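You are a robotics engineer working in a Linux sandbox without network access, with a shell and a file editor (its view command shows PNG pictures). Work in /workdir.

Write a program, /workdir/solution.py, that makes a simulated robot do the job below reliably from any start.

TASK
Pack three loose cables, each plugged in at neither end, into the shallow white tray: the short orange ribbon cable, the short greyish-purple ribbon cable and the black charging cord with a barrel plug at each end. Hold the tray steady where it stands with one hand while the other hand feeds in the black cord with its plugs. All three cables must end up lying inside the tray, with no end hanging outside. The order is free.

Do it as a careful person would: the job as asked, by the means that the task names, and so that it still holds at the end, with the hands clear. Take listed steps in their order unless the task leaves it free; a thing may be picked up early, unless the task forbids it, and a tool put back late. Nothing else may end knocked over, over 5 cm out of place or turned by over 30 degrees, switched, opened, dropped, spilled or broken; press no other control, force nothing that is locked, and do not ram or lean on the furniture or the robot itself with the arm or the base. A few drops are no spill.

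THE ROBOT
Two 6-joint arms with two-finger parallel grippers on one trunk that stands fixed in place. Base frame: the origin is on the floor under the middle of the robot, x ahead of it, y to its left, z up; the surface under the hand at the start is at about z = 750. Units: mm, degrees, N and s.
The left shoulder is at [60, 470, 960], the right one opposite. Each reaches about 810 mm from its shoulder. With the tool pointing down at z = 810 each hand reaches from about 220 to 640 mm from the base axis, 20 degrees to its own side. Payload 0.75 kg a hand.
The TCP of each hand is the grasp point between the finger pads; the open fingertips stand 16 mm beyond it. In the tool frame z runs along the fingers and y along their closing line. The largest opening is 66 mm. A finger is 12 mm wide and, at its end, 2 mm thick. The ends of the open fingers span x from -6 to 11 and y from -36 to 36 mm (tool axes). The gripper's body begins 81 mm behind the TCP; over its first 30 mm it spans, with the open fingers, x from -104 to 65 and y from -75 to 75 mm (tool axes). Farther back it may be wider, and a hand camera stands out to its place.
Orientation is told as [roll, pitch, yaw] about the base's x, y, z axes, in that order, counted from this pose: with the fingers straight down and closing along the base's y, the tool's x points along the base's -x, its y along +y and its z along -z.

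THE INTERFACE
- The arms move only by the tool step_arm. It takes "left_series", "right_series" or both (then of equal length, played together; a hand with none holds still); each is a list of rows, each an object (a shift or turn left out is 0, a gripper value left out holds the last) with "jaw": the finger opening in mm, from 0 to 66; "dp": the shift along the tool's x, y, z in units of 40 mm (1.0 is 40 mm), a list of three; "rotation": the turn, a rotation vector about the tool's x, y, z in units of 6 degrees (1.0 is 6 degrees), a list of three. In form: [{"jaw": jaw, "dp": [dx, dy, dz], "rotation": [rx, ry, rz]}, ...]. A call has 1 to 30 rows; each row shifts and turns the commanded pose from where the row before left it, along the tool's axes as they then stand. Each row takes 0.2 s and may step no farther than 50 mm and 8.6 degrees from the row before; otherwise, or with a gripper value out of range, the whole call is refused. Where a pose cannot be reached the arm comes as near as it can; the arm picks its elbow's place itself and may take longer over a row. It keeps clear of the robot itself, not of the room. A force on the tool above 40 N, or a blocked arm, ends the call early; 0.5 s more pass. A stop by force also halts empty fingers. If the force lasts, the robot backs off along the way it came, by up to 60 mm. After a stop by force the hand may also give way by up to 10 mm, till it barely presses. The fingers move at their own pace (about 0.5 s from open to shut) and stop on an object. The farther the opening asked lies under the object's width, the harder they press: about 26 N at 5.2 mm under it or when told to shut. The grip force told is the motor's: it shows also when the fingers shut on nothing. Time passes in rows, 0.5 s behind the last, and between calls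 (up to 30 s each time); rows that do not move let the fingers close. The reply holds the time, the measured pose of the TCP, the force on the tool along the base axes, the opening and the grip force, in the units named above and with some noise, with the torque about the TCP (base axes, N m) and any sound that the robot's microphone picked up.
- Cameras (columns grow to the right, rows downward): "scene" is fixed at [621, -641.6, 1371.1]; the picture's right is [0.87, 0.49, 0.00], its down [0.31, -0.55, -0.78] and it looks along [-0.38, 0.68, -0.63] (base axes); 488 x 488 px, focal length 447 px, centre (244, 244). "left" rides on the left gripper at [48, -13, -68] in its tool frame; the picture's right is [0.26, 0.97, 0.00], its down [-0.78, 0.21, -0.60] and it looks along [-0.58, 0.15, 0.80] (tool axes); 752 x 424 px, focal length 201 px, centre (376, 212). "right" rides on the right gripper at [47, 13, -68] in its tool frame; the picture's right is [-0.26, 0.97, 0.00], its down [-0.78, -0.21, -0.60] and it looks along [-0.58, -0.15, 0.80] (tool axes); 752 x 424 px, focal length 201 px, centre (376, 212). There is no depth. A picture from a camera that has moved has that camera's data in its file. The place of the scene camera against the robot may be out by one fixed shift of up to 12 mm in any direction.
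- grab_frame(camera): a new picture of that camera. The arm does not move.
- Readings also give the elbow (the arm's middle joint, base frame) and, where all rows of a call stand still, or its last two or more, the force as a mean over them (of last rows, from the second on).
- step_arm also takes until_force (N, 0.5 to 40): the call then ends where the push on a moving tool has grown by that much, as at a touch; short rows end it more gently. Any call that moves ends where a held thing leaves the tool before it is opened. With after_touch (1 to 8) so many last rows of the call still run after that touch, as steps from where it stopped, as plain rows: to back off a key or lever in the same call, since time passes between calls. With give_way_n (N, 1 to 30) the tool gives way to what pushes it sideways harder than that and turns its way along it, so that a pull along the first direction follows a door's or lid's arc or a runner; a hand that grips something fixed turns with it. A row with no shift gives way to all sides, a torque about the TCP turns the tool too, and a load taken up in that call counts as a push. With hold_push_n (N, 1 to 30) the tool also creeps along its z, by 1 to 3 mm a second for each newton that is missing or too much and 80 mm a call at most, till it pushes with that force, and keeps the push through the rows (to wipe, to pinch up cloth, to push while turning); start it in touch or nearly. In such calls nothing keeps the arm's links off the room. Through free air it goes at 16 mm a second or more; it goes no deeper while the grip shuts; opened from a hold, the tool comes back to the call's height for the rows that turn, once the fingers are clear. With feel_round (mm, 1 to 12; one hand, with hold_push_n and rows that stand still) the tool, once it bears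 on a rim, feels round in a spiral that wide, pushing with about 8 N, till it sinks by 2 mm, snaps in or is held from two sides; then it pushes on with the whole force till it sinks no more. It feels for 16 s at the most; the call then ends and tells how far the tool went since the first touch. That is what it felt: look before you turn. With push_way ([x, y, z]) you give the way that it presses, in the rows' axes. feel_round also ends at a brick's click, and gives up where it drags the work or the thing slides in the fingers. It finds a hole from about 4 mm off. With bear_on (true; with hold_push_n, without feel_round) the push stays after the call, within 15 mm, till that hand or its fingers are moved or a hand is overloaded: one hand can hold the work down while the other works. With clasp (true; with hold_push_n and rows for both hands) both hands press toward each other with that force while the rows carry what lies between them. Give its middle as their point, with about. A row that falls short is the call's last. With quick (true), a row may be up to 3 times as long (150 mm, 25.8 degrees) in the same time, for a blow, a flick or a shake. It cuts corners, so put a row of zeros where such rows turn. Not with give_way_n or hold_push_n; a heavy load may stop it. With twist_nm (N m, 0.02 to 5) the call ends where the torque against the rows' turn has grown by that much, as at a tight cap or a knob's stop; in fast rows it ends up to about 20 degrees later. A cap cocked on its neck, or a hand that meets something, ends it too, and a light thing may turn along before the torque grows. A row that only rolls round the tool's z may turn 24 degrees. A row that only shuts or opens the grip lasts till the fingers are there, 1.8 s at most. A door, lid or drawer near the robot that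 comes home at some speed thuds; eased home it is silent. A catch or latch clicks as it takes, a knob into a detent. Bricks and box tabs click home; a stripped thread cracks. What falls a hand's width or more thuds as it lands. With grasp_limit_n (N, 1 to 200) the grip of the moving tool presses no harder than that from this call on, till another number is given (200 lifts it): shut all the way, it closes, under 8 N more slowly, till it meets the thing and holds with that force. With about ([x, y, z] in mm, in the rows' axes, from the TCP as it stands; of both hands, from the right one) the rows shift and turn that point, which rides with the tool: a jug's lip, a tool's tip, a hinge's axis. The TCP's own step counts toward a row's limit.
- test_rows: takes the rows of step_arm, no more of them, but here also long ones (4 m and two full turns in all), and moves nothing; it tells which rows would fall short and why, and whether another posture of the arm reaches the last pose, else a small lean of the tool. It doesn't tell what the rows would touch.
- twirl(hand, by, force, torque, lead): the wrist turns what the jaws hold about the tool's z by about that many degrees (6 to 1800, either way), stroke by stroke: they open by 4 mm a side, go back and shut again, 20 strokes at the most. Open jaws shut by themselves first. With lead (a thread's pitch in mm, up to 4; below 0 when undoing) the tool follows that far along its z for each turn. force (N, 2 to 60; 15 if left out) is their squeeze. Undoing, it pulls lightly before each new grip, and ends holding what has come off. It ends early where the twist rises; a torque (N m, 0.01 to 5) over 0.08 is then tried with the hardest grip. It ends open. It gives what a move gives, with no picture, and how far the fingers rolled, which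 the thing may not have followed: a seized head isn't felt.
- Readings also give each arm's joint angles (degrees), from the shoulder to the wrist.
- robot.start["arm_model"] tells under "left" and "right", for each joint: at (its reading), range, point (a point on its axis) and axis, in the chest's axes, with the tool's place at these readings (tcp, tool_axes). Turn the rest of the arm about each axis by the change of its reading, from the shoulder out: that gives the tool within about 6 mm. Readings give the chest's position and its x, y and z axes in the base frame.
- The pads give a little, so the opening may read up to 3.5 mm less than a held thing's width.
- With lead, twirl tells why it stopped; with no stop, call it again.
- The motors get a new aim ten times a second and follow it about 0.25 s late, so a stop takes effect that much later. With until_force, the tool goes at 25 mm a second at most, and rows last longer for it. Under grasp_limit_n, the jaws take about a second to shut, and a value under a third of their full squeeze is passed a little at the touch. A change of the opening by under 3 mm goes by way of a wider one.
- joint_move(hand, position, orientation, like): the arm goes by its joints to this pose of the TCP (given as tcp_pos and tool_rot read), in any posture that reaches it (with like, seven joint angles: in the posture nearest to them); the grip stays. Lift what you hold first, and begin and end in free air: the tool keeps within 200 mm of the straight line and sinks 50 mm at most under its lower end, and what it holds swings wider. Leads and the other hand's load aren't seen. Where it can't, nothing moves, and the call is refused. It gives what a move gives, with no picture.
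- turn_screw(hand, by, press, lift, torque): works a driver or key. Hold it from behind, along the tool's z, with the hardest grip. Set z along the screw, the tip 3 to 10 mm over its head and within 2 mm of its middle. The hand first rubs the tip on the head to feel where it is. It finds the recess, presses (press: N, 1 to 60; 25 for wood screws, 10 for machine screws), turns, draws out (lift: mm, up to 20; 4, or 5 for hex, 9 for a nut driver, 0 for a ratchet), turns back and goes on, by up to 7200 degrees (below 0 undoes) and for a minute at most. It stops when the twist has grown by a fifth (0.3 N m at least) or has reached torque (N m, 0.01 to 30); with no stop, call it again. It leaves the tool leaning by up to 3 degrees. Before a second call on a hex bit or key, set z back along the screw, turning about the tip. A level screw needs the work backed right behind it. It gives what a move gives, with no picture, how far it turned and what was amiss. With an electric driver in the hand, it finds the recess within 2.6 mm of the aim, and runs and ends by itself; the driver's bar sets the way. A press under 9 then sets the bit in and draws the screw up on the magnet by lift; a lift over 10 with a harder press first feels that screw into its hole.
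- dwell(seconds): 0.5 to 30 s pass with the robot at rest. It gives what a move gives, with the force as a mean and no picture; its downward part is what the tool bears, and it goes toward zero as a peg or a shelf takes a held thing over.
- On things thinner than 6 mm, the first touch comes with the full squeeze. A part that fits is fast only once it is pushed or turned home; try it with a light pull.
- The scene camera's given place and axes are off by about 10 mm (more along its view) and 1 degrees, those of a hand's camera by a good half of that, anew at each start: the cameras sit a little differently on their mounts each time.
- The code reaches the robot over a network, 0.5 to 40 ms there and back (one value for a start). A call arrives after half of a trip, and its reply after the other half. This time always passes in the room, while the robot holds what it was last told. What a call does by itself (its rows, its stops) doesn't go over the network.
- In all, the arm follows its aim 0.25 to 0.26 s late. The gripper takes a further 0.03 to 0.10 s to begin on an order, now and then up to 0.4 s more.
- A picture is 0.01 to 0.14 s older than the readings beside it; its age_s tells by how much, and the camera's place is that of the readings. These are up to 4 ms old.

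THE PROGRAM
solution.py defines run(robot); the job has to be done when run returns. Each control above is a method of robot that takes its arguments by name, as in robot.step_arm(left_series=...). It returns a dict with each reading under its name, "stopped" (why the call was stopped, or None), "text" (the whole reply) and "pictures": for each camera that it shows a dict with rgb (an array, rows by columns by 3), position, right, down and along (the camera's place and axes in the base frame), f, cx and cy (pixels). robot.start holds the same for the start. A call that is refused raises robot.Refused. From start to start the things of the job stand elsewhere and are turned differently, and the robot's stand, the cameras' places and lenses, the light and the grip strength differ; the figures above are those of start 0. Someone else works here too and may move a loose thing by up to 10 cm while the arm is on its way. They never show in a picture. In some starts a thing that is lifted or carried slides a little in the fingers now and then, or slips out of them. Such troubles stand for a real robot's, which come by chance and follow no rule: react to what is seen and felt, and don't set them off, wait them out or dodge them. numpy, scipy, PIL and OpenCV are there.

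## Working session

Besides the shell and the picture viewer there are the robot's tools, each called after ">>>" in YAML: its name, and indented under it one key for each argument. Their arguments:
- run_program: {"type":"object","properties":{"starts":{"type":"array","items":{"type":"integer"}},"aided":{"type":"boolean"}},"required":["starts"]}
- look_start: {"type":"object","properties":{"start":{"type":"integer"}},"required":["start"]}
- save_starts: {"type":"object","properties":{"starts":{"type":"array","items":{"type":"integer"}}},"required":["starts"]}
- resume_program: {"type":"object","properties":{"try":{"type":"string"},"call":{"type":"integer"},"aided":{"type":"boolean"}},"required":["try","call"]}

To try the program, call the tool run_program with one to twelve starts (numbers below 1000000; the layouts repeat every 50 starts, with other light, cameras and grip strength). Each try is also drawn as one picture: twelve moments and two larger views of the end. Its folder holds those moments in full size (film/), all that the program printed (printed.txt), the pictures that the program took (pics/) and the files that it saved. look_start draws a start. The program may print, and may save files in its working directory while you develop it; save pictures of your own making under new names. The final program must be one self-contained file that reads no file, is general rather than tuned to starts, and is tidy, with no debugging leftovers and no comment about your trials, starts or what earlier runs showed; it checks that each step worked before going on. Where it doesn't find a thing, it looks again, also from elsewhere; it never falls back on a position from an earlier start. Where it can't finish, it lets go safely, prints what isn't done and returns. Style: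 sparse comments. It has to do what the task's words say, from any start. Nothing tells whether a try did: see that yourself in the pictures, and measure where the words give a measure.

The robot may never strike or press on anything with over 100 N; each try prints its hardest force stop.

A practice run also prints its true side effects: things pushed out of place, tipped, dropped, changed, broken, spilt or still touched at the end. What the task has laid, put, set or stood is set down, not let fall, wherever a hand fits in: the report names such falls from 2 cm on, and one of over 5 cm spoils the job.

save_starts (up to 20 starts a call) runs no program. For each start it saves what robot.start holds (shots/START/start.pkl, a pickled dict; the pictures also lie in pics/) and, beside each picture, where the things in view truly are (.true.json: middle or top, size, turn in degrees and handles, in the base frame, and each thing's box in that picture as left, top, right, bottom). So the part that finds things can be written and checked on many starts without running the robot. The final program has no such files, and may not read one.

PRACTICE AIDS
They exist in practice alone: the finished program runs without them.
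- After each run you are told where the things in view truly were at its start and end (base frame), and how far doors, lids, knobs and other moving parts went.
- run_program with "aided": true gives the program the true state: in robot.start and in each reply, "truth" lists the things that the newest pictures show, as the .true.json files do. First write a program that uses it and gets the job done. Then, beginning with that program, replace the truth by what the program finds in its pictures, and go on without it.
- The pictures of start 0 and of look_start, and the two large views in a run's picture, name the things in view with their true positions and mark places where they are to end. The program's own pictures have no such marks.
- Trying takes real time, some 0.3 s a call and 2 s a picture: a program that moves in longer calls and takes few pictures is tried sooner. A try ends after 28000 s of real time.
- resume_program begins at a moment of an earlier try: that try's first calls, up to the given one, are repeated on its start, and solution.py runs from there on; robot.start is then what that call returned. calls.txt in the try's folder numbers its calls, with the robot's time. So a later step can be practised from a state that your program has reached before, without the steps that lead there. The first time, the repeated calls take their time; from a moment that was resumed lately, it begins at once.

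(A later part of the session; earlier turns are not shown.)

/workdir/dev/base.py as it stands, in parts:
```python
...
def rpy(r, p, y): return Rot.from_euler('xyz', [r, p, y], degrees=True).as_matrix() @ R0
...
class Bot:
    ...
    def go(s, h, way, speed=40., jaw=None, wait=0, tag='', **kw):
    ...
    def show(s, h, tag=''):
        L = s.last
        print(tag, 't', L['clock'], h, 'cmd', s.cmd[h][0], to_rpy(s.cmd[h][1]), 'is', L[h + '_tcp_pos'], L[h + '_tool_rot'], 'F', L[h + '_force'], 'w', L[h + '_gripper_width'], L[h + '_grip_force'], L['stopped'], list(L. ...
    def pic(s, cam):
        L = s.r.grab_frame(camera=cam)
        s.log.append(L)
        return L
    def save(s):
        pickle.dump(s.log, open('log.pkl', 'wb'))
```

View /workdir/v/s.png

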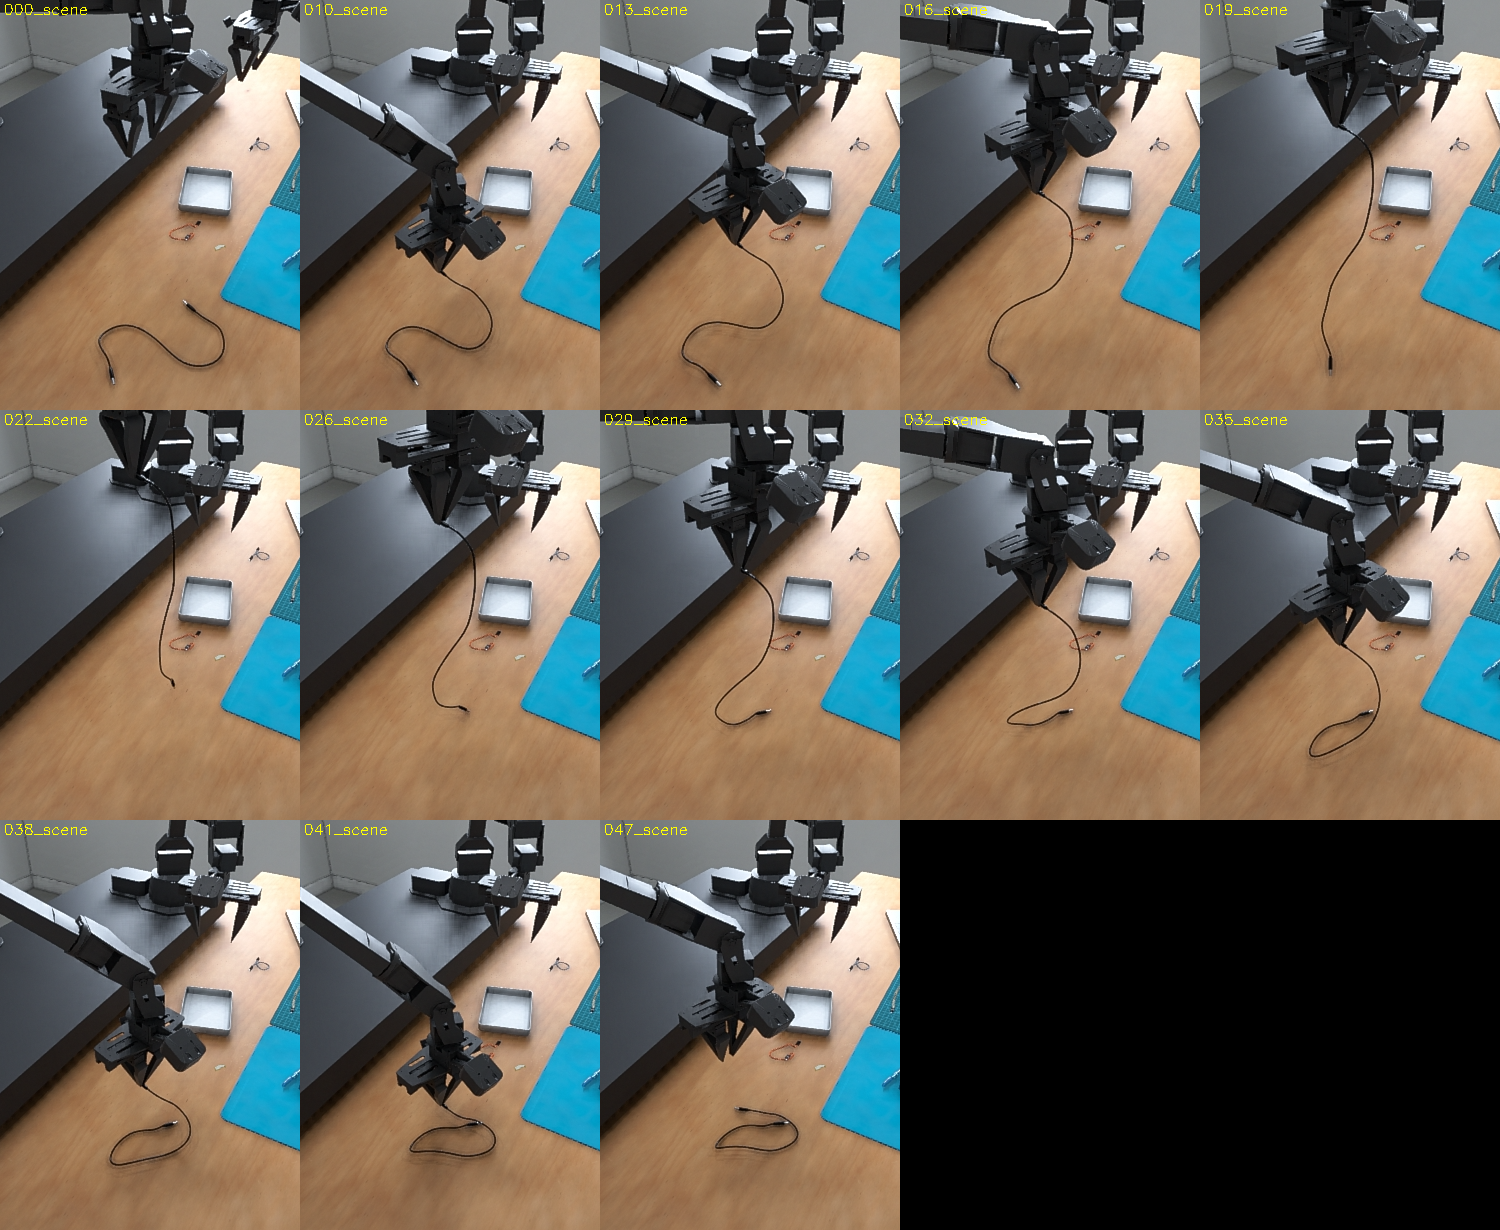

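```bash
cd /workdir; which gcc cc g++ clang tcc rustc; python3 -c "import numba" ; python3 -c "import mujoco"; python3 -c "import matplotlib"; python3 -V; cat > dev/e4.py <<'EOF'
def run(robot):
    b = Bot(robot)
    pl = sorted([t for t in robot.start['truth'] if 'barrel' in t['name']], key=lambda t: -t['centre'][1])[0]
    x,y,_ = pl['centre']; yaw = pl['yaw']
    g = (yaw + 90) % 180 - 90
    R = rpy(0,0,g)
    b.go('left', [([330,380,1000], rpy(0,0,0))])
    b.go('right', [([330,-180,980], rpy(0,0,0))]); b.pic('right')
    b.go('right', [([x,y,820], R)], jaw=25)
    b.go('right', [([x-3,y-3,770], R)], speed=15)
    b.go('right', [([x-3,y-3,758], R)], speed=4, wait=1)
    b.go('right', [([x-3,y-3,758], R)], jaw=0, wait=3)
    b.go('right', [([x,y,830], R)], speed=15)
    b.go('left', [([330,250,960], rpy(-35,0,-90))])
    b.go('right', [([380,-250,1170], R)], speed=15, wait=5)
    b.pic('scene'); b.pic('left')
    b.go('right', [([380,-250,1120], R)], speed=15, wait=2)
    g2 = g + ((-90 - yaw + 180) % 360 - 180)
    g2 = np.clip(g2, -100, 150)
    R2 = rpy(0,0,(g+g2)/2); R3 = rpy(0,0,g2)
    b.go('right', [([380,-330,1050], R2), ([380,-600,790], R3),([380,-680,790], R3), ([380,-680,764], R3)], speed=12, wait=2)
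    b.pic('scene')
    b.go('right', [([380,-680,764], R3)], jaw=25, wait=3)
    b.go('right', [([380,-680,850], R3), ([330,-450,1000], rpy(0,0,0))], jaw=60, wait=2)
    b.pic('right'); b.pic('scene')
    b.save()
EOF
cat dev/base.py dev/e4.py > solution.py;  sed -i 's/^        print(tag, /        if L["stopped"]: print(tag, /' solution.py
```

```text
Python 3.13.15
which: no gcc in (/usr/local/sbin:/usr/local/bin:/usr/sbin:/usr/bin:/sbin:/bin)
which: no cc in (/usr/local/sbin:/usr/local/bin:/usr/sbin:/usr/bin:/sbin:/bin)
which: no g++ in (/usr/local/sbin:/usr/local/bin:/usr/sbin:/usr/bin:/sbin:/bin)
which: no clang in (/usr/local/sbin:/usr/local/bin:/usr/sbin:/usr/bin:/sbin:/bin)
which: no tcc in (/usr/local/sbin:/usr/local/bin:/usr/sbin:/usr/bin:/sbin:/bin)
which: no rustc in (/usr/local/sbin:/usr/local/bin:/usr/sbin:/usr/bin:/sbin:/bin)
Traceback (most recent call last):
  File "<string>", line 1, in <module>
    import numba
ModuleNotFoundError: No module named 'numba'
Traceback (most recent call last):
  File "<string>", line 1, in <module>
    import matplotlib
ModuleNotFoundError: No module named 'matplotlib'
```

>>> run_program:
  starts: [0,8,9,10,11,12]
  aided: true

```text
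start 0: the program ran to its end; ended at 38 s after 20 calls; force stops 0; side effects: none; picture: runs/006_start0/film.png
truly, at the start (base frame, mm): rainbow jumper ribbon middle [347.0, -19.0, 753.0]; cube tray middle [331.0, 127.0, 760.0], turned -70.0 degrees; purple jumper ribbon middle [369.0, 387.0, 754.0]; barrel plug middle [439.0, -182.0, 753.0], turned 162.0 degrees; barrel plug middle [397.0, -354.0, 753.0], turned -45.0 degrees; rainbow ribbon connector middle [360.0, -29.0, 753.0], turned -91.0 degrees; white ribbon connector middle [496.0, 233.0, 753.0], turned -85.0 degrees; white jumper ribbon middle [498.0, 308.0, 771.0]; purple ribbon connector middle [353.0, 357.0, 754.0], turned -90.0 degrees; spare power lead middle [437.0, -263.0, 753.0]; rainbow ribbon plug middle [360.0, 23.0, 751.0], turned -129.0 degrees; navy ribbon plug middle [503.0, 361.0, 768.0], turned -89.0 degrees; violet ribbon plug middle [510.0, 356.0, 768.0], turned -89.0 degrees; white ribbon plug middle [521.0, 359.0, 768.0], turned -89.0 degrees; purple ribbon plug middle [353.0, 413.0, 754.0], turned 180.0 degrees; wired breadboard middle [541.0, 338.0, 756.0], turned -89.0 degrees
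truly, at the end (base frame, mm): rainbow jumper ribbon middle [347.0, -19.0, 753.0]; cube tray middle [331.0, 127.0, 760.0], turned -70.0 degrees; purple jumper ribbon middle [369.0, 387.0, 754.0]; barrel plug middle [378.0, -653.0, 754.0], turned -90.0 degrees; barrel plug middle [427.0, -300.0, 754.0], turned 46.0 degrees; purple ribbon connector middle [353.0, 357.0, 754.0], turned -90.0 degrees; spare power lead middle [389.0, -469.0, 758.0]; white jumper ribbon middle [498.0, 308.0, 771.0]; white ribbon connector middle [496.0, 233.0, 753.0], turned -85.0 degrees; wired breadboard middle [541.0, 338.0, 756.0], turned -89.0 degrees; rainbow ribbon plug middle [360.0, 23.0, 751.0], turned -129.0 degrees; grey jumper wire middle [564.0, 378.0, 792.0]; navy jumper ribbon middle [580.0, 359.0, 792.0]; tall capacitor middle [579.0, 354.0, 774.0], turned -89.0 degrees; green craft mat middle [572.0, 314.0, 751.0], turned -89.0 degrees; violet jumper ribbon middle [593.0, 344.0, 784.0]
truly, parts that move: parts scale tare button slides from 0 (shut) to 2 (open) mm: -0 at the start, -0 to -0 on the way, -0 at the end

start 8: the program ran to its end; ended at 39 s after 20 calls; force stops 0; side effects: none; picture: runs/006_start8/film.png
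truly, at the start (base frame, mm): rainbow jumper ribbon middle [396.0, -66.0, 756.0]; cube tray middle [327.0, 147.0, 760.0], turned -54.0 degrees; purple jumper ribbon middle [419.0, 337.0, 754.0]; barrel plug middle [438.0, -217.0, 753.0], turned -22.0 degrees; barrel plug middle [293.0, -252.0, 753.0], turned -49.0 degrees; spare power lead middle [300.0, -165.0, 753.0]; rainbow ribbon connector middle [410.0, -79.0, 751.0], turned -90.0 degrees; rainbow ribbon plug middle [410.0, -27.0, 751.0], turned 179.0 degrees; purple ribbon connector middle [403.0, 307.0, 754.0], turned -90.0 degrees; purple ribbon plug middle [403.0, 363.0, 754.0], turned 180.0 degrees; white jumper ribbon middle [548.0, 259.0, 771.0]; white ribbon connector middle [546.0, 184.0, 753.0], turned -85.0 degrees; mini screwdriver middle [610.0, -19.0, 756.0], turned -106.0 degrees; near silicone mat middle [618.0, -37.0, 752.0], turned -88.0 degrees; navy ribbon plug middle [553.0, 311.0, 768.0], turned -89.0 degrees; small blue cube middle [650.0, -39.0, 772.0], turned -113.0 degrees
truly, at the end (base frame, mm): rainbow jumper ribbon middle [396.0, -66.0, 756.0]; cube tray middle [327.0, 147.0, 760.0], turned -54.0 degrees; purple jumper ribbon middle [419.0, 337.0, 754.0]; barrel plug middle [377.0, -675.0, 754.0], turned -79.0 degrees; barrel plug middle [325.0, -277.0, 753.0], turned 102.0 degrees; purple ribbon connector middle [403.0, 307.0, 754.0], turned -90.0 degrees; spare power lead middle [371.0, -472.0, 753.0]; purple ribbon plug middle [403.0, 363.0, 754.0], turned 180.0 degrees; white jumper ribbon middle [548.0, 259.0, 771.0]; white ribbon connector middle [546.0, 184.0, 753.0], turned -85.0 degrees; short capacitor middle [592.0, 303.0, 768.0], turned -89.0 degrees; wired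 breadboard middle [591.0, 288.0, 756.0], turned -89.0 degrees; navy jumper ribbon middle [630.0, 309.0, 792.0]; controller board middle [596.0, 342.0, 760.0], turned 91.0 degrees; rainbow ribbon plug middle [410.0, -27.0, 751.0], turned 179.0 degrees; green craft mat middle [622.0, 264.0, 751.0], turned -89.0 degrees

start 9: the program ran to its end; ended at 39 s after 20 calls; force stops 0; side effects: none; picture: runs/006_start9/film.png
truly, at the start (base frame, mm): rainbow jumper ribbon middle [382.0, -65.0, 756.0]; cube tray middle [377.0, 123.0, 760.0], turned -113.0 degrees; purple jumper ribbon middle [369.0, 337.0, 754.0]; barrel plug middle [409.0, -209.0, 753.0], turned -22.0 degrees; barrel plug middle [382.0, -342.0, 753.0], turned 75.0 degrees; rainbow ribbon connector middle [364.0, -79.0, 754.0], turned -89.0 degrees; rainbow ribbon plug middle [362.0, -27.0, 754.0], turned -178.0 degrees; purple ribbon connector middle [353.0, 307.0, 754.0], turned -90.0 degrees; white ribbon connector middle [496.0, 183.0, 753.0], turned -85.0 degrees; white jumper ribbon middle [498.0, 258.0, 771.0]; spare power lead middle [320.0, -295.0, 753.0]; purple ribbon plug middle [353.0, 363.0, 754.0], turned 180.0 degrees; navy ribbon plug middle [503.0, 311.0, 768.0], turned -89.0 degrees; white ribbon plug middle [521.0, 309.0, 768.0], turned -89.0 degrees; short capacitor middle [542.0, 303.0, 768.0], turned -89.0 degrees; wired breadboard middle [541.0, 288.0, 756.0], turned -89.0 degrees
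truly, at the end (base frame, mm): rainbow jumper ribbon middle [382.0, -65.0, 756.0]; cube tray middle [377.0, 123.0, 760.0], turned -113.0 degrees; purple jumper ribbon middle [369.0, 337.0, 754.0]; barrel plug middle [379.0, -678.0, 754.0], turned -94.0 degrees; barrel plug middle [310.0, -287.0, 753.0], turned 139.0 degrees; purple ribbon connector middle [353.0, 307.0, 754.0], turned -90.0 degrees; purple ribbon plug middle [353.0, 363.0, 754.0], turned 180.0 degrees; spare power lead middle [364.0, -473.0, 753.0]; white jumper ribbon middle [498.0, 258.0, 771.0]; navy ribbon plug middle [503.0, 311.0, 768.0], turned -89.0 degrees; violet ribbon plug middle [510.0, 306.0, 768.0], turned -89.0 degrees; white ribbon plug middle [521.0, 309.0, 768.0], turned -89.0 degrees; short capacitor middle [542.0, 303.0, 768.0], turned -89.0 degrees; wired breadboard middle [541.0, 288.0, 756.0], turned -89.0 degrees; medium capacitor middle [552.0, 310.0, 769.0], turned -89.0 degrees; grey jumper wire middle [564.0, 328.0, 792.0]
truly, parts that move: laptop right key slides from 0 (shut) to 1 (open) mm: -0 at the start, -0 to -0 on the way, -0 at the end; laptop down key slides from 0 (shut) to 1 (open) mm: -0 at the start, -0 to -0 on the way, -0 at the end; parts scale tare button slides from 0 (shut) to 2 (open) mm: -0 at the start, -0 to -0 on the way, -0 at the end

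start 10: the program ran to its end; ended at 36 s after 20 calls; force stops 1, the hardest at 43 N; side effects: none; picture: runs/006_start10/film.png
truly, at the start (base frame, mm): rainbow jumper ribbon middle [396.0, -16.0, 756.0]; cube tray middle [333.0, 151.0, 760.0], turned 6.0 degrees; purple jumper ribbon middle [419.0, 387.0, 754.0]; barrel plug middle [485.0, -168.0, 753.0], turned 177.0 degrees; barrel plug middle [389.0, -306.0, 753.0], turned 144.0 degrees; rainbow ribbon connector middle [410.0, -29.0, 751.0], turned -90.0 degrees; spare power lead middle [524.0, -277.0, 753.0]; rainbow ribbon plug middle [410.0, 23.0, 751.0], turned 179.0 degrees; mini screwdriver middle [610.0, 31.0, 756.0], turned -106.0 degrees; white ribbon connector middle [546.0, 233.0, 753.0], turned -85.0 degrees; near silicone mat middle [618.0, 13.0, 752.0], turned -88.0 degrees; white jumper ribbon middle [548.0, 308.0, 771.0]; small blue cube middle [650.0, 11.0, 772.0], turned -113.0 degrees
truly, at the end (base frame, mm): rainbow jumper ribbon middle [396.0, -16.0, 756.0]; cube tray middle [333.0, 151.0, 760.0], turned 6.0 degrees; purple jumper ribbon middle [419.0, 387.0, 754.0]; barrel plug middle [383.0, -667.0, 754.0], turned -99.0 degrees; barrel plug middle [381.0, -262.0, 754.0], turned 106.0 degrees; spare power lead middle [403.0, -463.0, 754.0]; parts scale middle [575.0, -765.0, 759.0], turned -90.0 degrees; purple ribbon connector middle [403.0, 357.0, 754.0], turned -90.0 degrees; white jumper ribbon middle [548.0, 308.0, 771.0]; white ribbon connector middle [546.0, 233.0, 753.0], turned -85.0 degrees; wired breadboard middle [591.0, 338.0, 756.0], turned -89.0 degrees; grey jumper wire middle [614.0, 378.0, 792.0]; navy jumper ribbon middle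 [630.0, 359.0, 792.0]; green craft mat middle [622.0, 314.0, 751.0], turned -89.0 degrees; controller board middle [596.0, 392.0, 760.0], turned 91.0 degrees; tall capacitor middle [629.0, 354.0, 774.0], turned -89.0 degrees
truly, parts that move: number pad zero key slides from 0 (shut) to 1 (open) mm: -0 at the start, -0 to -0 on the way, -0 at the end; number pad delete key slides from 0 (shut) to 1 (open) mm: -0 at the start, -0 to -0 on the way, -0 at the end; parts scale tare button slides from 0 (shut) to 2 (open) mm: -0 at the start, -0 to -0 on the way, -0 at the end
 1.1s t 35.5 right cmd [ 330. -450. 1000.] [ 0.  0. -0.] is [375.5, -673.1, 767.4] [0.9, -1.4, 89.1] F [1.5, -1.3, 1.3] w 30.4 0.0 stopped in row 1 (right hand): the force on the tool passed its limit at 43 N (the readings are from after the stop); the commanded pose is now the measured one []

start 11: the program ran to its end; ended at 41 s after 20 calls; force stops 0; side effects: none; picture: runs/006_start11/film.png
truly, at the start (base frame, mm): rainbow jumper ribbon middle [399.0, -68.0, 755.0]; cube tray middle [391.0, 70.0, 760.0], turned 177.0 degrees; purple jumper ribbon middle [419.0, 337.0, 754.0]; barrel plug middle [513.0, -216.0, 753.0], turned 173.0 degrees; barrel plug middle [327.0, -251.0, 753.0], turned 162.0 degrees; rainbow ribbon plug middle [409.0, -26.0, 751.0], turned -179.0 degrees; purple ribbon connector middle [403.0, 307.0, 754.0], turned -90.0 degrees; rainbow ribbon connector middle [411.0, -79.0, 751.0], turned -90.0 degrees; white ribbon connector middle [546.0, 183.0, 753.0], turned -85.0 degrees; white jumper ribbon middle [548.0, 258.0, 771.0]; spare power lead middle [482.0, -290.0, 753.0]; short capacitor middle [592.0, 302.0, 768.0], turned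 -89.0 degrees; wired breadboard middle [591.0, 288.0, 756.0], turned -89.0 degrees; medium capacitor middle [602.0, 310.0, 769.0], turned -89.0 degrees; grey jumper wire middle [614.0, 328.0, 792.0]; navy jumper ribbon middle [630.0, 309.0, 792.0]
truly, at the end (base frame, mm): rainbow jumper ribbon middle [399.0, -68.0, 755.0]; cube tray middle [391.0, 70.0, 760.0], turned 177.0 degrees; purple jumper ribbon middle [419.0, 337.0, 754.0]; barrel plug middle [383.0, -671.0, 754.0], turned -84.0 degrees; barrel plug middle [397.0, -264.0, 754.0], turned 84.0 degrees; purple ribbon connector middle [403.0, 307.0, 754.0], turned -90.0 degrees; purple ribbon plug middle [403.0, 363.0, 754.0], turned 180.0 degrees; spare power lead middle [397.0, -468.0, 754.0]; white jumper ribbon middle [548.0, 258.0, 771.0]; white ribbon connector middle [546.0, 183.0, 753.0], turned -85.0 degrees; short capacitor middle [592.0, 302.0, 768.0], turned -89.0 degrees; wired breadboard middle [591.0, 288.0, 756.0], turned -89.0 degrees; medium capacitor middle [602.0, 310.0, 769.0], turned -89.0 degrees; grey jumper wire middle [614.0, 328.0, 792.0]; navy jumper ribbon middle [630.0, 309.0, 792.0]; controller board middle [596.0, 342.0, 760.0], turned 91.0 degrees
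truly, parts that move: laptop space key slides from 0 (shut) to 1 (open) mm: -0 at the start, -0 to -0 on the way, -0 at the end; parts scale tare button slides from 0 (shut) to 2 (open) mm: -0 at the start, -0 to -0 on the way, -0 at the end

start 12: the program ran to its end; ended at 35 s after 20 calls; force stops 1, the hardest at 40 N; side effects: none; picture: runs/006_start12/film.png
truly, at the start (base frame, mm): rainbow jumper ribbon middle [359.0, -9.0, 767.0]; cube tray middle [351.0, 129.0, 760.0], turned 139.0 degrees; purple jumper ribbon middle [369.0, 387.0, 754.0]; barrel plug middle [415.0, -216.0, 753.0], turned 137.0 degrees; barrel plug middle [351.0, -359.0, 753.0], turned 130.0 degrees; rainbow ribbon connector middle [360.0, -29.0, 751.0], turned -89.0 degrees; rainbow ribbon plug middle [360.0, 23.0, 752.0], turned -1.0 degrees; spare power lead middle [464.0, -345.0, 753.0]; white ribbon connector middle [496.0, 233.0, 753.0], turned -85.0 degrees; purple ribbon connector middle [353.0, 357.0, 754.0], turned -90.0 degrees; white jumper ribbon middle [498.0, 308.0, 771.0]; mini screwdriver middle [560.0, 31.0, 756.0], turned -106.0 degrees; near silicone mat middle [568.0, 13.0, 752.0], turned -88.0 degrees; small blue cube middle [600.0, 11.0, 772.0], turned -113.0 degrees; purple ribbon plug middle [353.0, 413.0, 754.0], turned 180.0 degrees; four-way jumper plug middle [664.0, -239.0, 751.0], turned -90.0 degrees
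truly, at the end (base frame, mm): rainbow jumper ribbon middle [359.0, -9.0, 767.0]; cube tray middle [351.0, 129.0, 760.0], turned 139.0 degrees; purple jumper ribbon middle [369.0, 387.0, 754.0]; barrel plug middle [383.0, -671.0, 753.0], turned -98.0 degrees; barrel plug middle [409.0, -318.0, 754.0], turned 147.0 degrees; parts scale middle [525.0, -765.0, 759.0], turned -90.0 degrees; spare power lead middle [404.0, -476.0, 755.0]; purple ribbon connector middle [353.0, 357.0, 754.0], turned -90.0 degrees; white jumper ribbon middle [498.0, 308.0, 771.0]; white ribbon connector middle [496.0, 233.0, 753.0], turned -85.0 degrees; purple ribbon plug middle [353.0, 413.0, 754.0], turned 180.0 degrees; short capacitor middle [542.0, 353.0, 768.0], turned -89.0 degrees; wired breadboard middle [541.0, 338.0, 756.0], turned -89.0 degrees; rainbow ribbon plug middle [360.0, 23.0, 752.0], turned -1.0 degrees; medium capacitor middle [552.0, 360.0, 769.0], turned -89.0 degrees; grey jumper wire middle [564.0, 378.0, 792.0]
truly, parts that move: parts scale tare button slides from 0 (shut) to 2 (open) mm: -0 at the start, -0 to -0 on the way, -0 at the end
 1.6s t 35.3 right cmd [ 330. -450. 1000.] [-0.  0. -0.] is [375.4, -672.9, 766.8] [1.1, -1.7, 89.9] F [-0.5, 1.7, 1.6] w 46.7 0.1 stopped in row 2 (right hand): the force on the tool passed its limit at 40 N (the readings are from after the stop); the commanded pose is now the measured one []
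```

```bash
cd /workdir; ls runs/006_start0/pics | grep png | tr '\n' ' '; python3 - <<'EOF'
import pickle,cv2,numpy as np
def ortho(c, x0=200,x1=620,y0=-720,y1=-100,z=752,s=1.3):
    M=np.array([c['right'],c['down'],c['along']]); K=np.array([[c['f'],0,c['cx']-.5],[0,c['f'],c['cy']-.5],[0,0,1]])
    A=np.array([[0,-s,x1],[-s,0,y1],[0,0,z]],float); A[:,2]-=c['position']
    return cv2.warpPerspective(c['rgb'][:,:,::-1],K@M@A,(int((y1-y0)/s),int((x1-x0)/s)),flags=cv2.INTER_LINEAR|cv2.WARP_INVERSE_MAP)
rows=[]
for s in [0,8,9,11]:
    L=pickle.load(open(f'runs/006_start{s}/log.pkl','rb'))
    a=ortho(L[0]['pictures']['right']); b=ortho(L[4]['pictures']['right']); c=L[2]['pictures']['left']['rgb'][:323,150:650,::-1]
    rows.append(np.hstack([a,b,c]))
cv2.imwrite('v/s.png',np.vstack(rows))
EOF
```

```text
000_left.png 000_right.png 000_scene.png 003_right.png 014_scene.png 015_left.png 021_scene.png 025_right.png 026_scene.png 
```

View /workdir/v/s.png

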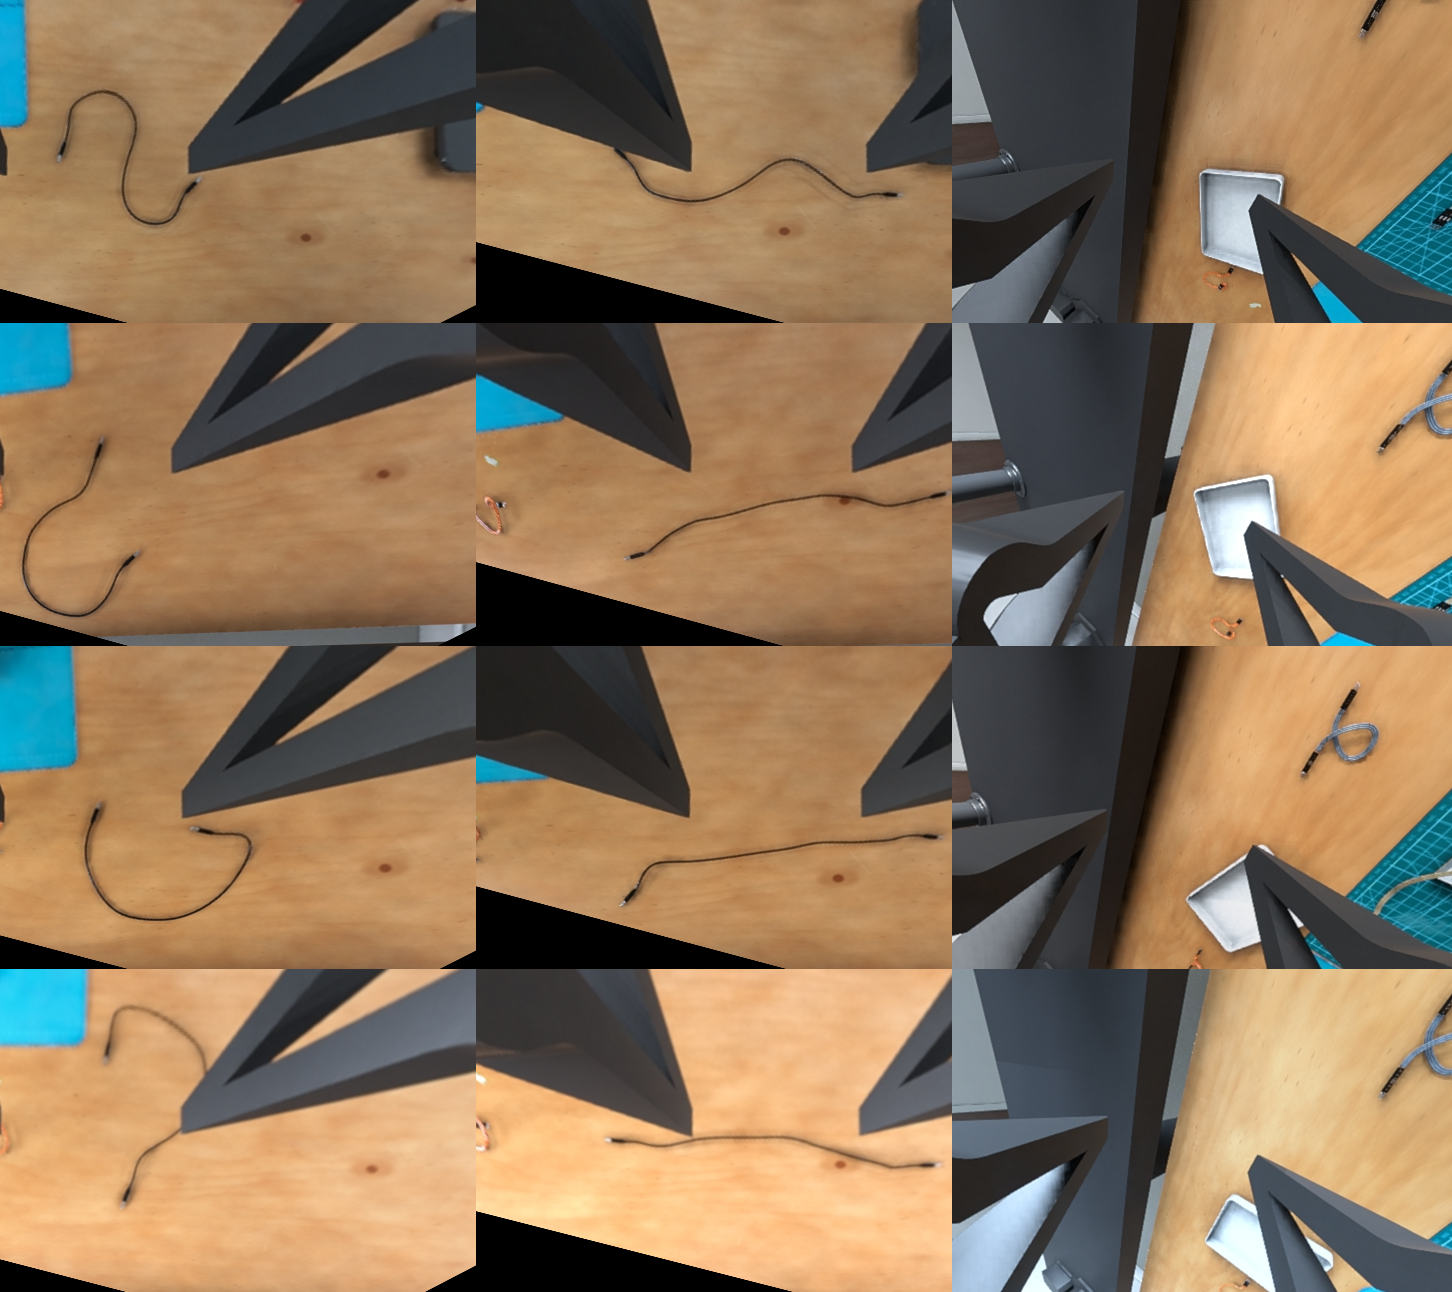

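```bash
cd /workdir; mkdir -p src; cat > src/10_head.py <<'EOF'
"""Packs two ribbon cables and a charging cord into a tray.

All lengths are mm in the base frame. A pose is (point, axes) of a hand's fingertips.
"""
import cv2
import numpy as np
from scipy import ndimage
from scipy.optimize import least_squares
from scipy.spatial import cKDTree
from scipy.spatial.transform import Rotation

TABLE = 750.0
TIP = 16.0
HANDS = ('left', 'right')
JOINTS = [0, 1, 3, 4, 5, 6]
DOWN = np.diag([-1.0, 1.0, -1.0])
UP = np.array([0.0, 0.0, 1.0])


class Trouble(Exception):
    """A step could not be done."""


def turn(v):
    return Rotation.from_rotvec(v).as_matrix()


def turn_of(R):
    return Rotation.from_matrix(R).as_rotvec()


def rpy(roll, pitch, yaw):
    return Rotation.from_euler('xyz', [roll, pitch, yaw], degrees=True).as_matrix() @ DOWN


def norm(v):
    return np.linalg.norm(v, axis=-1)


def unit(v):
    v = np.asarray(v, float)
    return v / (norm(v)[..., None] + 1e-9)


def wrap(degrees):
    return (degrees + 180.0) % 360.0 - 180.0


def heading(v):
    return np.degrees(np.arctan2(v[..., 1], v[..., 0]))


def way(degrees):
    a = np.radians(degrees)
    return np.stack([np.cos(a), np.sin(a), 0 * a], -1)


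def at_height(p, z):
    return np.array([p[0], p[1], z], float)


def run_length(points):
    return np.r_[0.0, np.cumsum(norm(np.diff(points, axis=0)))]


def resample(points, step):
    s = run_length(points)
    t = np.linspace(0, s[-1], max(2, int(round(s[-1] / step)) + 1))
    return np.stack([np.interp(t, s, c) for c in np.asarray(points).T], -1)

EOF
cat > src/20_arm.py <<'EOF'

class Arm:
    """Kinematics of one arm, with its calibrated joint offsets and friction."""

    def __init__(self, start, hand):
        model = start['arm_model'][hand]
        chest = np.array(start['chest position'])
        self.hand = hand
        self.side = 1.0 if hand == 'left' else -1.0
        self.zero = np.radians(np.array(model['at'])[JOINTS])
        self.limits = np.radians(np.array(model['range'])[JOINTS])
        self.points = np.array(model['point'])[JOINTS] + chest
        self.axes = unit(np.array(model['axis'])[JOINTS])
        self.axes0 = Rotation.from_matrix(np.array(model['tool_axes']).T).as_matrix()
        self.tip0 = np.array(model['tcp']) + chest + TIP * self.axes0[:, 2]
        self.shoulder = self.points[1]
        self.upper = norm(self.points[2] - self.points[1])
        self.fore = norm(self.points[4] - self.points[2])
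        self.tool = norm(self.tip0 - self.points[4])
        self.cross = np.array([np.cross(a, np.eye(3)).T for a in self.axes])
        self.cross2 = self.cross @ self.cross
        self.offset = np.zeros(6)
        self.mount = np.zeros(6)
        band = np.radians([0.2, 0.7, 0.5, 0.15, 0.25, 0.3])
        self.lag = np.array([-band, band])
        self.push = np.zeros(6)
        self.read(start)
        self.resync()

    def forward(self, q):
        """Fingertip point, tool axes, Jacobian and joint places."""
        a = (q - self.zero)[:, None, None]
        turns = np.eye(3) + np.sin(a) * self.cross + (1 - np.cos(a)) * self.cross2
        R, t, axes, points = np.eye(3), np.zeros(3), [], []
        for Q, axis, c in zip(turns, self.axes, self.points):
            axes.append(R @ axis)
            points.append(R @ c + t)
            t, R = t + R @ (c - Q @ c), R @ Q
        p, axes, points = R @ self.tip0 + t, np.array(axes), np.array(points)
        return p, R @ self.axes0, np.vstack([np.cross(axes, p - points).T, axes.T]), points

    def inverse(self, p, R, q):
        for _ in range(40):
            now, axes, J, _ = self.forward(q)
            error = np.r_[(p - now) / 300, turn_of(R @ axes.T)]
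            if norm(error) < 1e-5:
                return q
            J = np.vstack([J[:3] / 300, J[3:]])
            step = np.linalg.solve(J.T @ J + 1e-5 * np.eye(6), J.T @ error)
            q = q + step * min(1.0, 0.4 / np.abs(step).max())
        return None

    def solve(self, p, R):
        """Elbow-up, wrist-down joint angles for many poses at once; NaN where out of reach."""
        p, R = np.broadcast_arrays(np.asarray(p, float)[..., None], R)
        d = p[..., 0] - self.tool * R[..., 2] - self.shoulder
        azimuth = np.arctan2(d[..., 1], d[..., 0])
        reach, bend = norm(d), np.arctan2(60, 300)
        with np.errstate(invalid='ignore'):
            inner = np.arccos((self.upper ** 2 + reach ** 2 - self.fore ** 2) / (2 * self.upper * reach))
            elbow = np.arccos((reach ** 2 - self.upper ** 2 - self.fore ** 2) / (2 * self.upper * self.fore))
        lean = np.arctan2(norm(d[..., :2]), d[..., 2]) - inner
        out = way(np.degrees(azimuth))
        across = np.cross(UP, out)
        fore = np.sin(lean + elbow)[..., None] * out + np.cos(lean + elbow)[..., None] * UP
        under = np.cross(across, fore)
        z = R[..., 2]
        roll = np.arctan2(-(z * across).sum(-1), (z * under).sum(-1))
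        hinge = np.cos(roll)[..., None] * across + np.sin(roll)[..., None] * under
        spin = np.arctan2((hinge * R[..., 0]).sum(-1), (hinge * R[..., 1]).sum(-1))
        pitch = np.arccos(np.clip((z * fore).sum(-1), -1, 1))
        s = -self.side
        return np.stack([s * azimuth, lean - bend, elbow + bend, s * roll, pitch, s * spin], -1)

    def strain(self, q):
        """0 for an easy posture, rising toward the joints' limits; inf beyond them."""
        q = np.degrees(q)
        margins = np.stack([q[..., 2] - 24, 165 - q[..., 2], 66 - q[..., 1], 120 - q[..., 4], q[..., 4] - 8,
                            2 * (120 - np.abs(q[..., 3])), 168 - np.abs(q[..., 5])], -1)
        margins = np.nan_to_num(margins, nan=-1.0)
        return np.where(margins.min(-1) < 0, np.inf, (np.maximum(0, 1 - margins / 20) ** 2).sum(-1))

    def read(self, reply):
        h = self.hand
        R = rpy(*reply[h + '_tool_rot'])
        rough = np.radians(np.array(reply[h + '_joint angles'])[JOINTS])
        self.told = (np.array(reply[h + '_tcp_pos'], float), R)
        fine = self.inverse(self.told[0] + TIP * R[:, 2], R, rough)
        self.q = rough if fine is None or np.abs(fine - rough).max() > 0.02 else fine
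        self.force = np.array(reply[h + '_force'])
        self.width = reply[h + '_gripper_width']
        self.grip = reply[h + '_grip_force']

    def resync(self):
        self.command = self.told
        self.aim = self.q.copy()
        self.push = np.zeros(6)

    def pose(self):
        return self.forward(self.q + self.offset)[:2]

    def goal(self):
        return self.forward(self.aim + self.offset)[:2]

    def row_to(self, q):
        """The row that takes the commanded pose to these joint readings."""
        p, R = self.forward(q)[:2]
        p = p - TIP * R[:, 2]
        p0, R0 = self.command
        self.command = (p, R)
        return {'dp': (R0.T @ (p - p0) / 40).tolist(), 'rotation': (np.degrees(turn_of(R0.T @ R)) / 6).tolist()}

EOF
cat > dev/e5.py <<'EOF'
import pickle
np.set_printoptions(precision=2, suppress=True, linewidth=200)
def run(robot):
    A = {h: Arm(robot.start, h) for h in HANDS}
    for h,a in A.items():
        print(h, np.degrees(a.q), np.degrees(a.solve(*a.pose())))
    rec=[]
    def go(h,p,R,speed=25,wait=0,ff=True,jaw=None):
        a=A[h]; p0,R0=a.goal(); p=np.array(p,float); rv=turn_of(R0.T@R)
        D=max(norm(p-p0)/speed,np.degrees(norm(rv))/5)
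        n=int(np.ceil(D+2)); w=np.minimum(np.arange(1,n+1),np.arange(n,0,-1)).clip(max=3); t=np.cumsum(w)/w.sum()
        rows=[]; q=a.aim+a.offset; trav=np.zeros(6)
        for u in t:
            qn=a.inverse(p0+u*(p-p0),R0@turn(rv*u),q); d=qn-q; q=qn
            if ff: a.push=np.clip(a.push+3*d,a.lag[0],a.lag[1])
            trav=np.where(np.sign(d)==np.sign(trav),trav+d,d)
            rows.append(a.row_to(q-a.offset+a.push))
        a.aim=q-a.offset
        if jaw is not None: rows[0]['jaw']=jaw
        rows+=[{'dp':[0,0,0]}]*wait
        for i in range(0,len(rows),30):
            L=robot.step_arm(**{h+'_series':rows[i:i+30]})
        for b in A.values(): b.read(L)
        if L['stopped']: print(L['stopped']); a.resync()
        rec.append((h,np.degrees(a.q),np.degrees(trav),np.degrees(a.aim+a.push-a.q),a.pose()[0]-p,speed))
    go('right',[330,-380,1000],rpy(0,0,0))
    rng=np.random.default_rng(0)
    for i in range(36):
        c=np.array([340,200,860]) if i<18 else np.array([340,30,860])
        go('left',c+rng.uniform(-40,40,3)*[1,1,1.5],rpy(*rng.uniform(-6,6,2),rng.uniform(-60,-20)),speed=[25,8][i%2],wait=1)
    log=[]
    go('left',[330,60,880],rpy(-45,0,-90)@np.eye(3),jaw=66)
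    go('left',[330,150,880],turn([-np.radians(35),0,0])@rpy(0,0,-90))
    for yaw,jaw in ((0,66),(90,66),(45,10)):
        go('right',[330,-130,790],rpy(0,0,yaw),jaw=jaw,wait=2)
        log.append((robot.grab_frame(camera='left')['pictures']['left'],A['right'].pose(),A['left'].q))
        log.append((robot.grab_frame(camera='scene')['pictures']['scene'],A['right'].pose(),A['left'].q))
    pickle.dump((rec,log),open('log.pkl','wb'))
EOF
cat src/10_head.py src/20_arm.py dev/e5.py > solution.py; python3 - <<'EOF'
import pickle
exec(open('solution.py').read())
s=pickle.load(open('shots/0/start.pkl','rb'))
for h in HANDS:
    a=Arm(s,h)
    print(np.degrees(a.q), np.degrees(a.solve(*a.pose())))
    for q in np.radians([[30,20,80,25,60,-40],[60,50,40,-70,30,120]]):
        print(np.degrees(a.solve(*a.forward(q)[:2])))
EOF
```

```text
[41.24 10.21 83.56  0.12 86.99 41.08] [41.24 10.12 83.64 -0.09 86.95 41.14]
[ 29.98  19.92  80.08 -25.04  59.96 -39.98]
[ 60.01  49.94  40.05  70.08  30.03 120.11]
[51.1  12.1  80.75 -0.11 87.83 51.06] [51.12 12.01 80.85  0.14 87.8  51.13]
[ 30.    19.9   80.12 -25.03  59.95 -39.97]
[ 60.01  49.93  40.05  70.05  30.04 120.09]
```

```bash
cd /workdir; sed -i 's/elbow + bend, s \* roll, pitch/elbow + bend, -s * roll, pitch/' src/20_arm.py; cat src/10_head.py src/20_arm.py dev/e5.py > solution.py
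```

```text
(no output)
```

>>> run_program:
  starts: [0,15]

```text
start 0: the program ran to its end; ended at 119 s after 48 calls; force stops 0; side effects: none; picture: runs/007_start0/film.png
truly, at the start (base frame, mm): rainbow jumper ribbon middle [347.0, -19.0, 753.0]; cube tray middle [331.0, 127.0, 760.0], turned -70.0 degrees; purple jumper ribbon middle [369.0, 387.0, 754.0]; barrel plug middle [439.0, -182.0, 753.0], turned 162.0 degrees; barrel plug middle [397.0, -354.0, 753.0], turned -45.0 degrees; rainbow ribbon connector middle [360.0, -29.0, 753.0], turned -91.0 degrees; white ribbon connector middle [496.0, 233.0, 753.0], turned -85.0 degrees; white jumper ribbon middle [498.0, 308.0, 771.0]; purple ribbon connector middle [353.0, 357.0, 754.0], turned -90.0 degrees; spare power lead middle [437.0, -263.0, 753.0]; rainbow ribbon plug middle [360.0, 23.0, 751.0], turned -129.0 degrees; navy ribbon plug middle [503.0, 361.0, 768.0], turned -89.0 degrees; violet ribbon plug middle [510.0, 356.0, 768.0], turned -89.0 degrees; white ribbon plug middle [521.0, 359.0, 768.0], turned -89.0 degrees; purple ribbon plug middle [353.0, 413.0, 754.0], turned 180.0 degrees; wired breadboard middle [541.0, 338.0, 756.0], turned -89.0 degrees
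truly, at the end (base frame, mm): rainbow jumper ribbon middle [347.0, -19.0, 753.0]; cube tray middle [331.0, 127.0, 760.0], turned -70.0 degrees; purple jumper ribbon middle [369.0, 387.0, 754.0]; barrel plug middle [439.0, -182.0, 753.0], turned 162.0 degrees; barrel plug middle [397.0, -354.0, 753.0], turned -45.0 degrees; rainbow ribbon connector middle [360.0, -29.0, 753.0], turned -91.0 degrees; rainbow ribbon plug middle [360.0, 23.0, 751.0], turned -129.0 degrees; spare power lead middle [437.0, -263.0, 753.0]; white jumper ribbon middle [498.0, 308.0, 771.0]; mini screwdriver middle [560.0, 31.0, 756.0], turned -106.0 degrees; near silicone mat middle [568.0, 13.0, 752.0], turned -88.0 degrees; small blue cube middle [600.0, 11.0, 772.0], turned -113.0 degrees; wired breadboard middle [541.0, 338.0, 756.0], turned -89.0 degrees; green craft mat middle [572.0, 314.0, 751.0], turned -89.0 degrees; navy jumper ribbon middle [580.0, 359.0, 792.0]; grey jumper wire middle [564.0, 378.0, 792.0]
left [41.24 10.21 83.56  0.12 86.99 41.08] [41.24 10.12 83.64  0.09 86.95 41.14]
right [51.1  12.1  80.75 -0.11 87.83 51.06] [51.12 12.01 80.85 -0.14 87.8  51.13]

start 15: the program ran to its end; ended at 120 s after 48 calls; force stops 0; side effects: none; picture: runs/007_start15/film.png
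truly, at the start (base frame, mm): rainbow jumper ribbon middle [350.0, 0.0, 755.0]; cube tray middle [354.0, 135.0, 760.0], turned 31.0 degrees; purple jumper ribbon middle [369.0, 387.0, 754.0]; barrel plug middle [416.0, -31.0, 753.0], turned -69.0 degrees; barrel plug middle [301.0, -214.0, 753.0], turned -66.0 degrees; spare power lead middle [293.0, -60.0, 753.0]; rainbow ribbon connector middle [360.0, -30.0, 752.0], turned -90.0 degrees; rainbow ribbon plug middle [360.0, 22.0, 755.0], turned 38.0 degrees; white ribbon connector middle [496.0, 234.0, 753.0], turned -85.0 degrees; white jumper ribbon middle [498.0, 309.0, 771.0]; purple ribbon connector middle [353.0, 357.0, 754.0], turned -90.0 degrees; mini screwdriver middle [560.0, 31.0, 756.0], turned -106.0 degrees; navy ribbon plug middle [503.0, 361.0, 768.0], turned -89.0 degrees; violet ribbon plug middle [510.0, 356.0, 768.0], turned -89.0 degrees; white ribbon plug middle [521.0, 359.0, 768.0], turned -89.0 degrees; near silicone mat middle [568.0, 13.0, 752.0], turned -88.0 degrees
truly, at the end (base frame, mm): rainbow jumper ribbon middle [350.0, 0.0, 755.0]; cube tray middle [354.0, 135.0, 760.0], turned 31.0 degrees; purple jumper ribbon middle [369.0, 387.0, 754.0]; barrel plug middle [416.0, -31.0, 753.0], turned -69.0 degrees; barrel plug middle [301.0, -214.0, 753.0], turned -66.0 degrees; spare power lead middle [293.0, -60.0, 753.0]; rainbow ribbon connector middle [360.0, -30.0, 752.0], turned -90.0 degrees; rainbow ribbon plug middle [360.0, 22.0, 755.0], turned 38.0 degrees; white ribbon connector middle [496.0, 234.0, 753.0], turned -85.0 degrees; purple ribbon connector middle [353.0, 357.0, 754.0], turned -90.0 degrees; white jumper ribbon middle [498.0, 309.0, 771.0]; mini screwdriver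 middle [560.0, 31.0, 756.0], turned -106.0 degrees; near silicone mat middle [568.0, 13.0, 752.0], turned -88.0 degrees; purple ribbon plug middle [353.0, 413.0, 754.0], turned 180.0 degrees; small blue cube middle [600.0, 11.0, 772.0], turned -113.0 degrees; wired breadboard middle [541.0, 338.0, 756.0], turned -89.0 degrees
left [41.28  9.99 82.25 -0.01 88.37 41.13] [41.29  9.89 82.35 -0.04 88.33 41.19]
right [52.89 21.66 74.21  0.07 84.94 52.73] [52.9  21.55 74.32  0.04 84.91 52.79]
```

```bash
cd /workdir; python3 - <<'EOF'
import pickle,cv2,numpy as np
np.set_printoptions(precision=2, suppress=True, linewidth=200)
for s in (0,15):
    rec,log=pickle.load(open(f'runs/007_start{s}/log.pkl','rb'))
    rec=rec[2:37]
    T=np.array([r[2] for r in rec]);O=np.array([r[3] for r in rec]);E=np.array([r[4] for r in rec]);S=np.array([r[5] for r in rec])
    for sp in (25,8):
        print(s,sp,'err',E[S==sp].mean(0),E[S==sp].std(0))
        for j in range(6):
            a=O[(S==sp)&(T[:,j]>1),j];b=O[(S==sp)&(T[:,j]<-1),j]
            if s==0 or sp==8: print('  ',j,'+',a,'-',b)
ims=[l[0]['rgb'][:,:,::-1] for l in log]
cv2.imwrite('v/s.png',np.vstack([np.hstack([ims[i][:424,100:650],ims[i+1][:424]]) for i in (0,2,4)]))
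EOF
```

```text
0 25 err [-0.34  0.64 -3.63] [0.81 1.12 3.66]
   0 + [ 0.04  0.15  0.07 -0.26  0.16  0.18  0.16  0.2   0.13  0.21] - [-0.2  -0.31 -0.46 -0.05 -0.28]
   1 + [0.7  0.61 0.41 0.1  0.51 0.46 0.19] - [-1.39 -1.05 -0.81 -0.99 -0.94 -2.02 -1.85 -1.79 -1.82]
   2 + [0.3  0.55 0.36 0.83 0.4  0.79 0.46] - [-0.67 -0.05 -0.45 -0.44  0.28 -0.33 -0.27 -0.15]
   3 + [0.45 0.19 0.34 0.25 0.62 0.55] - [ 0.   -0.25 -0.01  0.11 -0.08  0.07  0.08]
   4 + [ 0.36  0.15  0.62  0.01  0.24  0.41  0.26  0.46 -0.44 -0.13  0.12  0.07] - [-0.32 -0.39 -0.51 -0.54 -0.66]
   5 + [0.18 0.02 0.16 0.39 0.14 0.17 0.39 0.55 0.19 0.31] - [-0.25 -0.41 -0.22 -0.64 -0.46 -0.07 -0.11]
0 8 err [ 0.28  0.76 -2.02] [0.9  0.83 2.73]
   0 + [0.13 0.16 0.28 0.23 0.14 0.17 0.04] - [-0.27  0.01 -0.14 -0.18 -0.04 -0.18 -0.16 -0.07]
   1 + [0.68 0.9  0.68 0.81 0.78 0.74 0.24 0.54 0.38 0.61 0.12 0.14 0.36] - [-1.11 -0.97 -1.49 -1.72]
   2 + [0.27 0.53 0.65 0.38 0.32 0.47 0.43] - [-0.28 -0.64 -0.4  -0.42 -0.11 -0.5  -0.52 -0.75  0.23]
   3 + [0.18 0.45 0.32 0.26 0.07 0.44 0.22 0.22] - [-0.03 -0.08 -0.11 -0.1   0.02  0.19  0.38]
   4 + [ 0.49  0.22  0.32  0.    0.27 -0.24] - [-0.37 -0.56 -0.3  -0.47 -0.33 -0.34 -0.28 -0.24]
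   5 + [ 0.24  0.46  0.35  0.31  0.12  0.09  0.4  -0.06] - [-0.35 -0.33 -0.1   0.04 -0.01 -0.25 -0.1 ]
15 25 err [ 0.09  0.44 -3.83] [0.96 1.64 4.58]
15 8 err [ 0.77  0.16 -1.57] [1.49 1.42 3.2 ]
   0 + [0.22 0.2  0.12 0.09 0.16 0.32 0.35] - [-0.37 -0.31 -0.23  0.01 -0.09 -0.08 -0.15 -0.04]
   1 + [ 0.88  0.82  0.9   0.34  0.57  0.62  0.68  0.08 -0.26  0.23  0.3   0.01  0.35] - [-1.34 -1.21 -1.94 -1.86]
   2 + [0.37 0.36 0.19 0.54 0.8  0.78 0.75] - [-0.36  0.26 -0.01 -0.17 -0.44  0.54  1.23  0.28  0.32]
   3 + [ 0.38  0.21  0.25  0.02 -0.14  0.2   0.33  0.12] - [-0.14  0.25  0.26 -0.02  0.03 -0.05  0.25]
   4 + [ 0.21  0.12 -0.22  0.17 -0.73 -0.24] - [-0.22 -0.24 -0.49 -0.42 -0.32 -0.58 -0.64 -0.83]
   5 + [ 0.14  0.01 -0.24  0.73  0.25  0.05  0.29  0.66] - [-0.08 -0.8  -0.19 -0.23  0.04 -0.1  -0.07]
```

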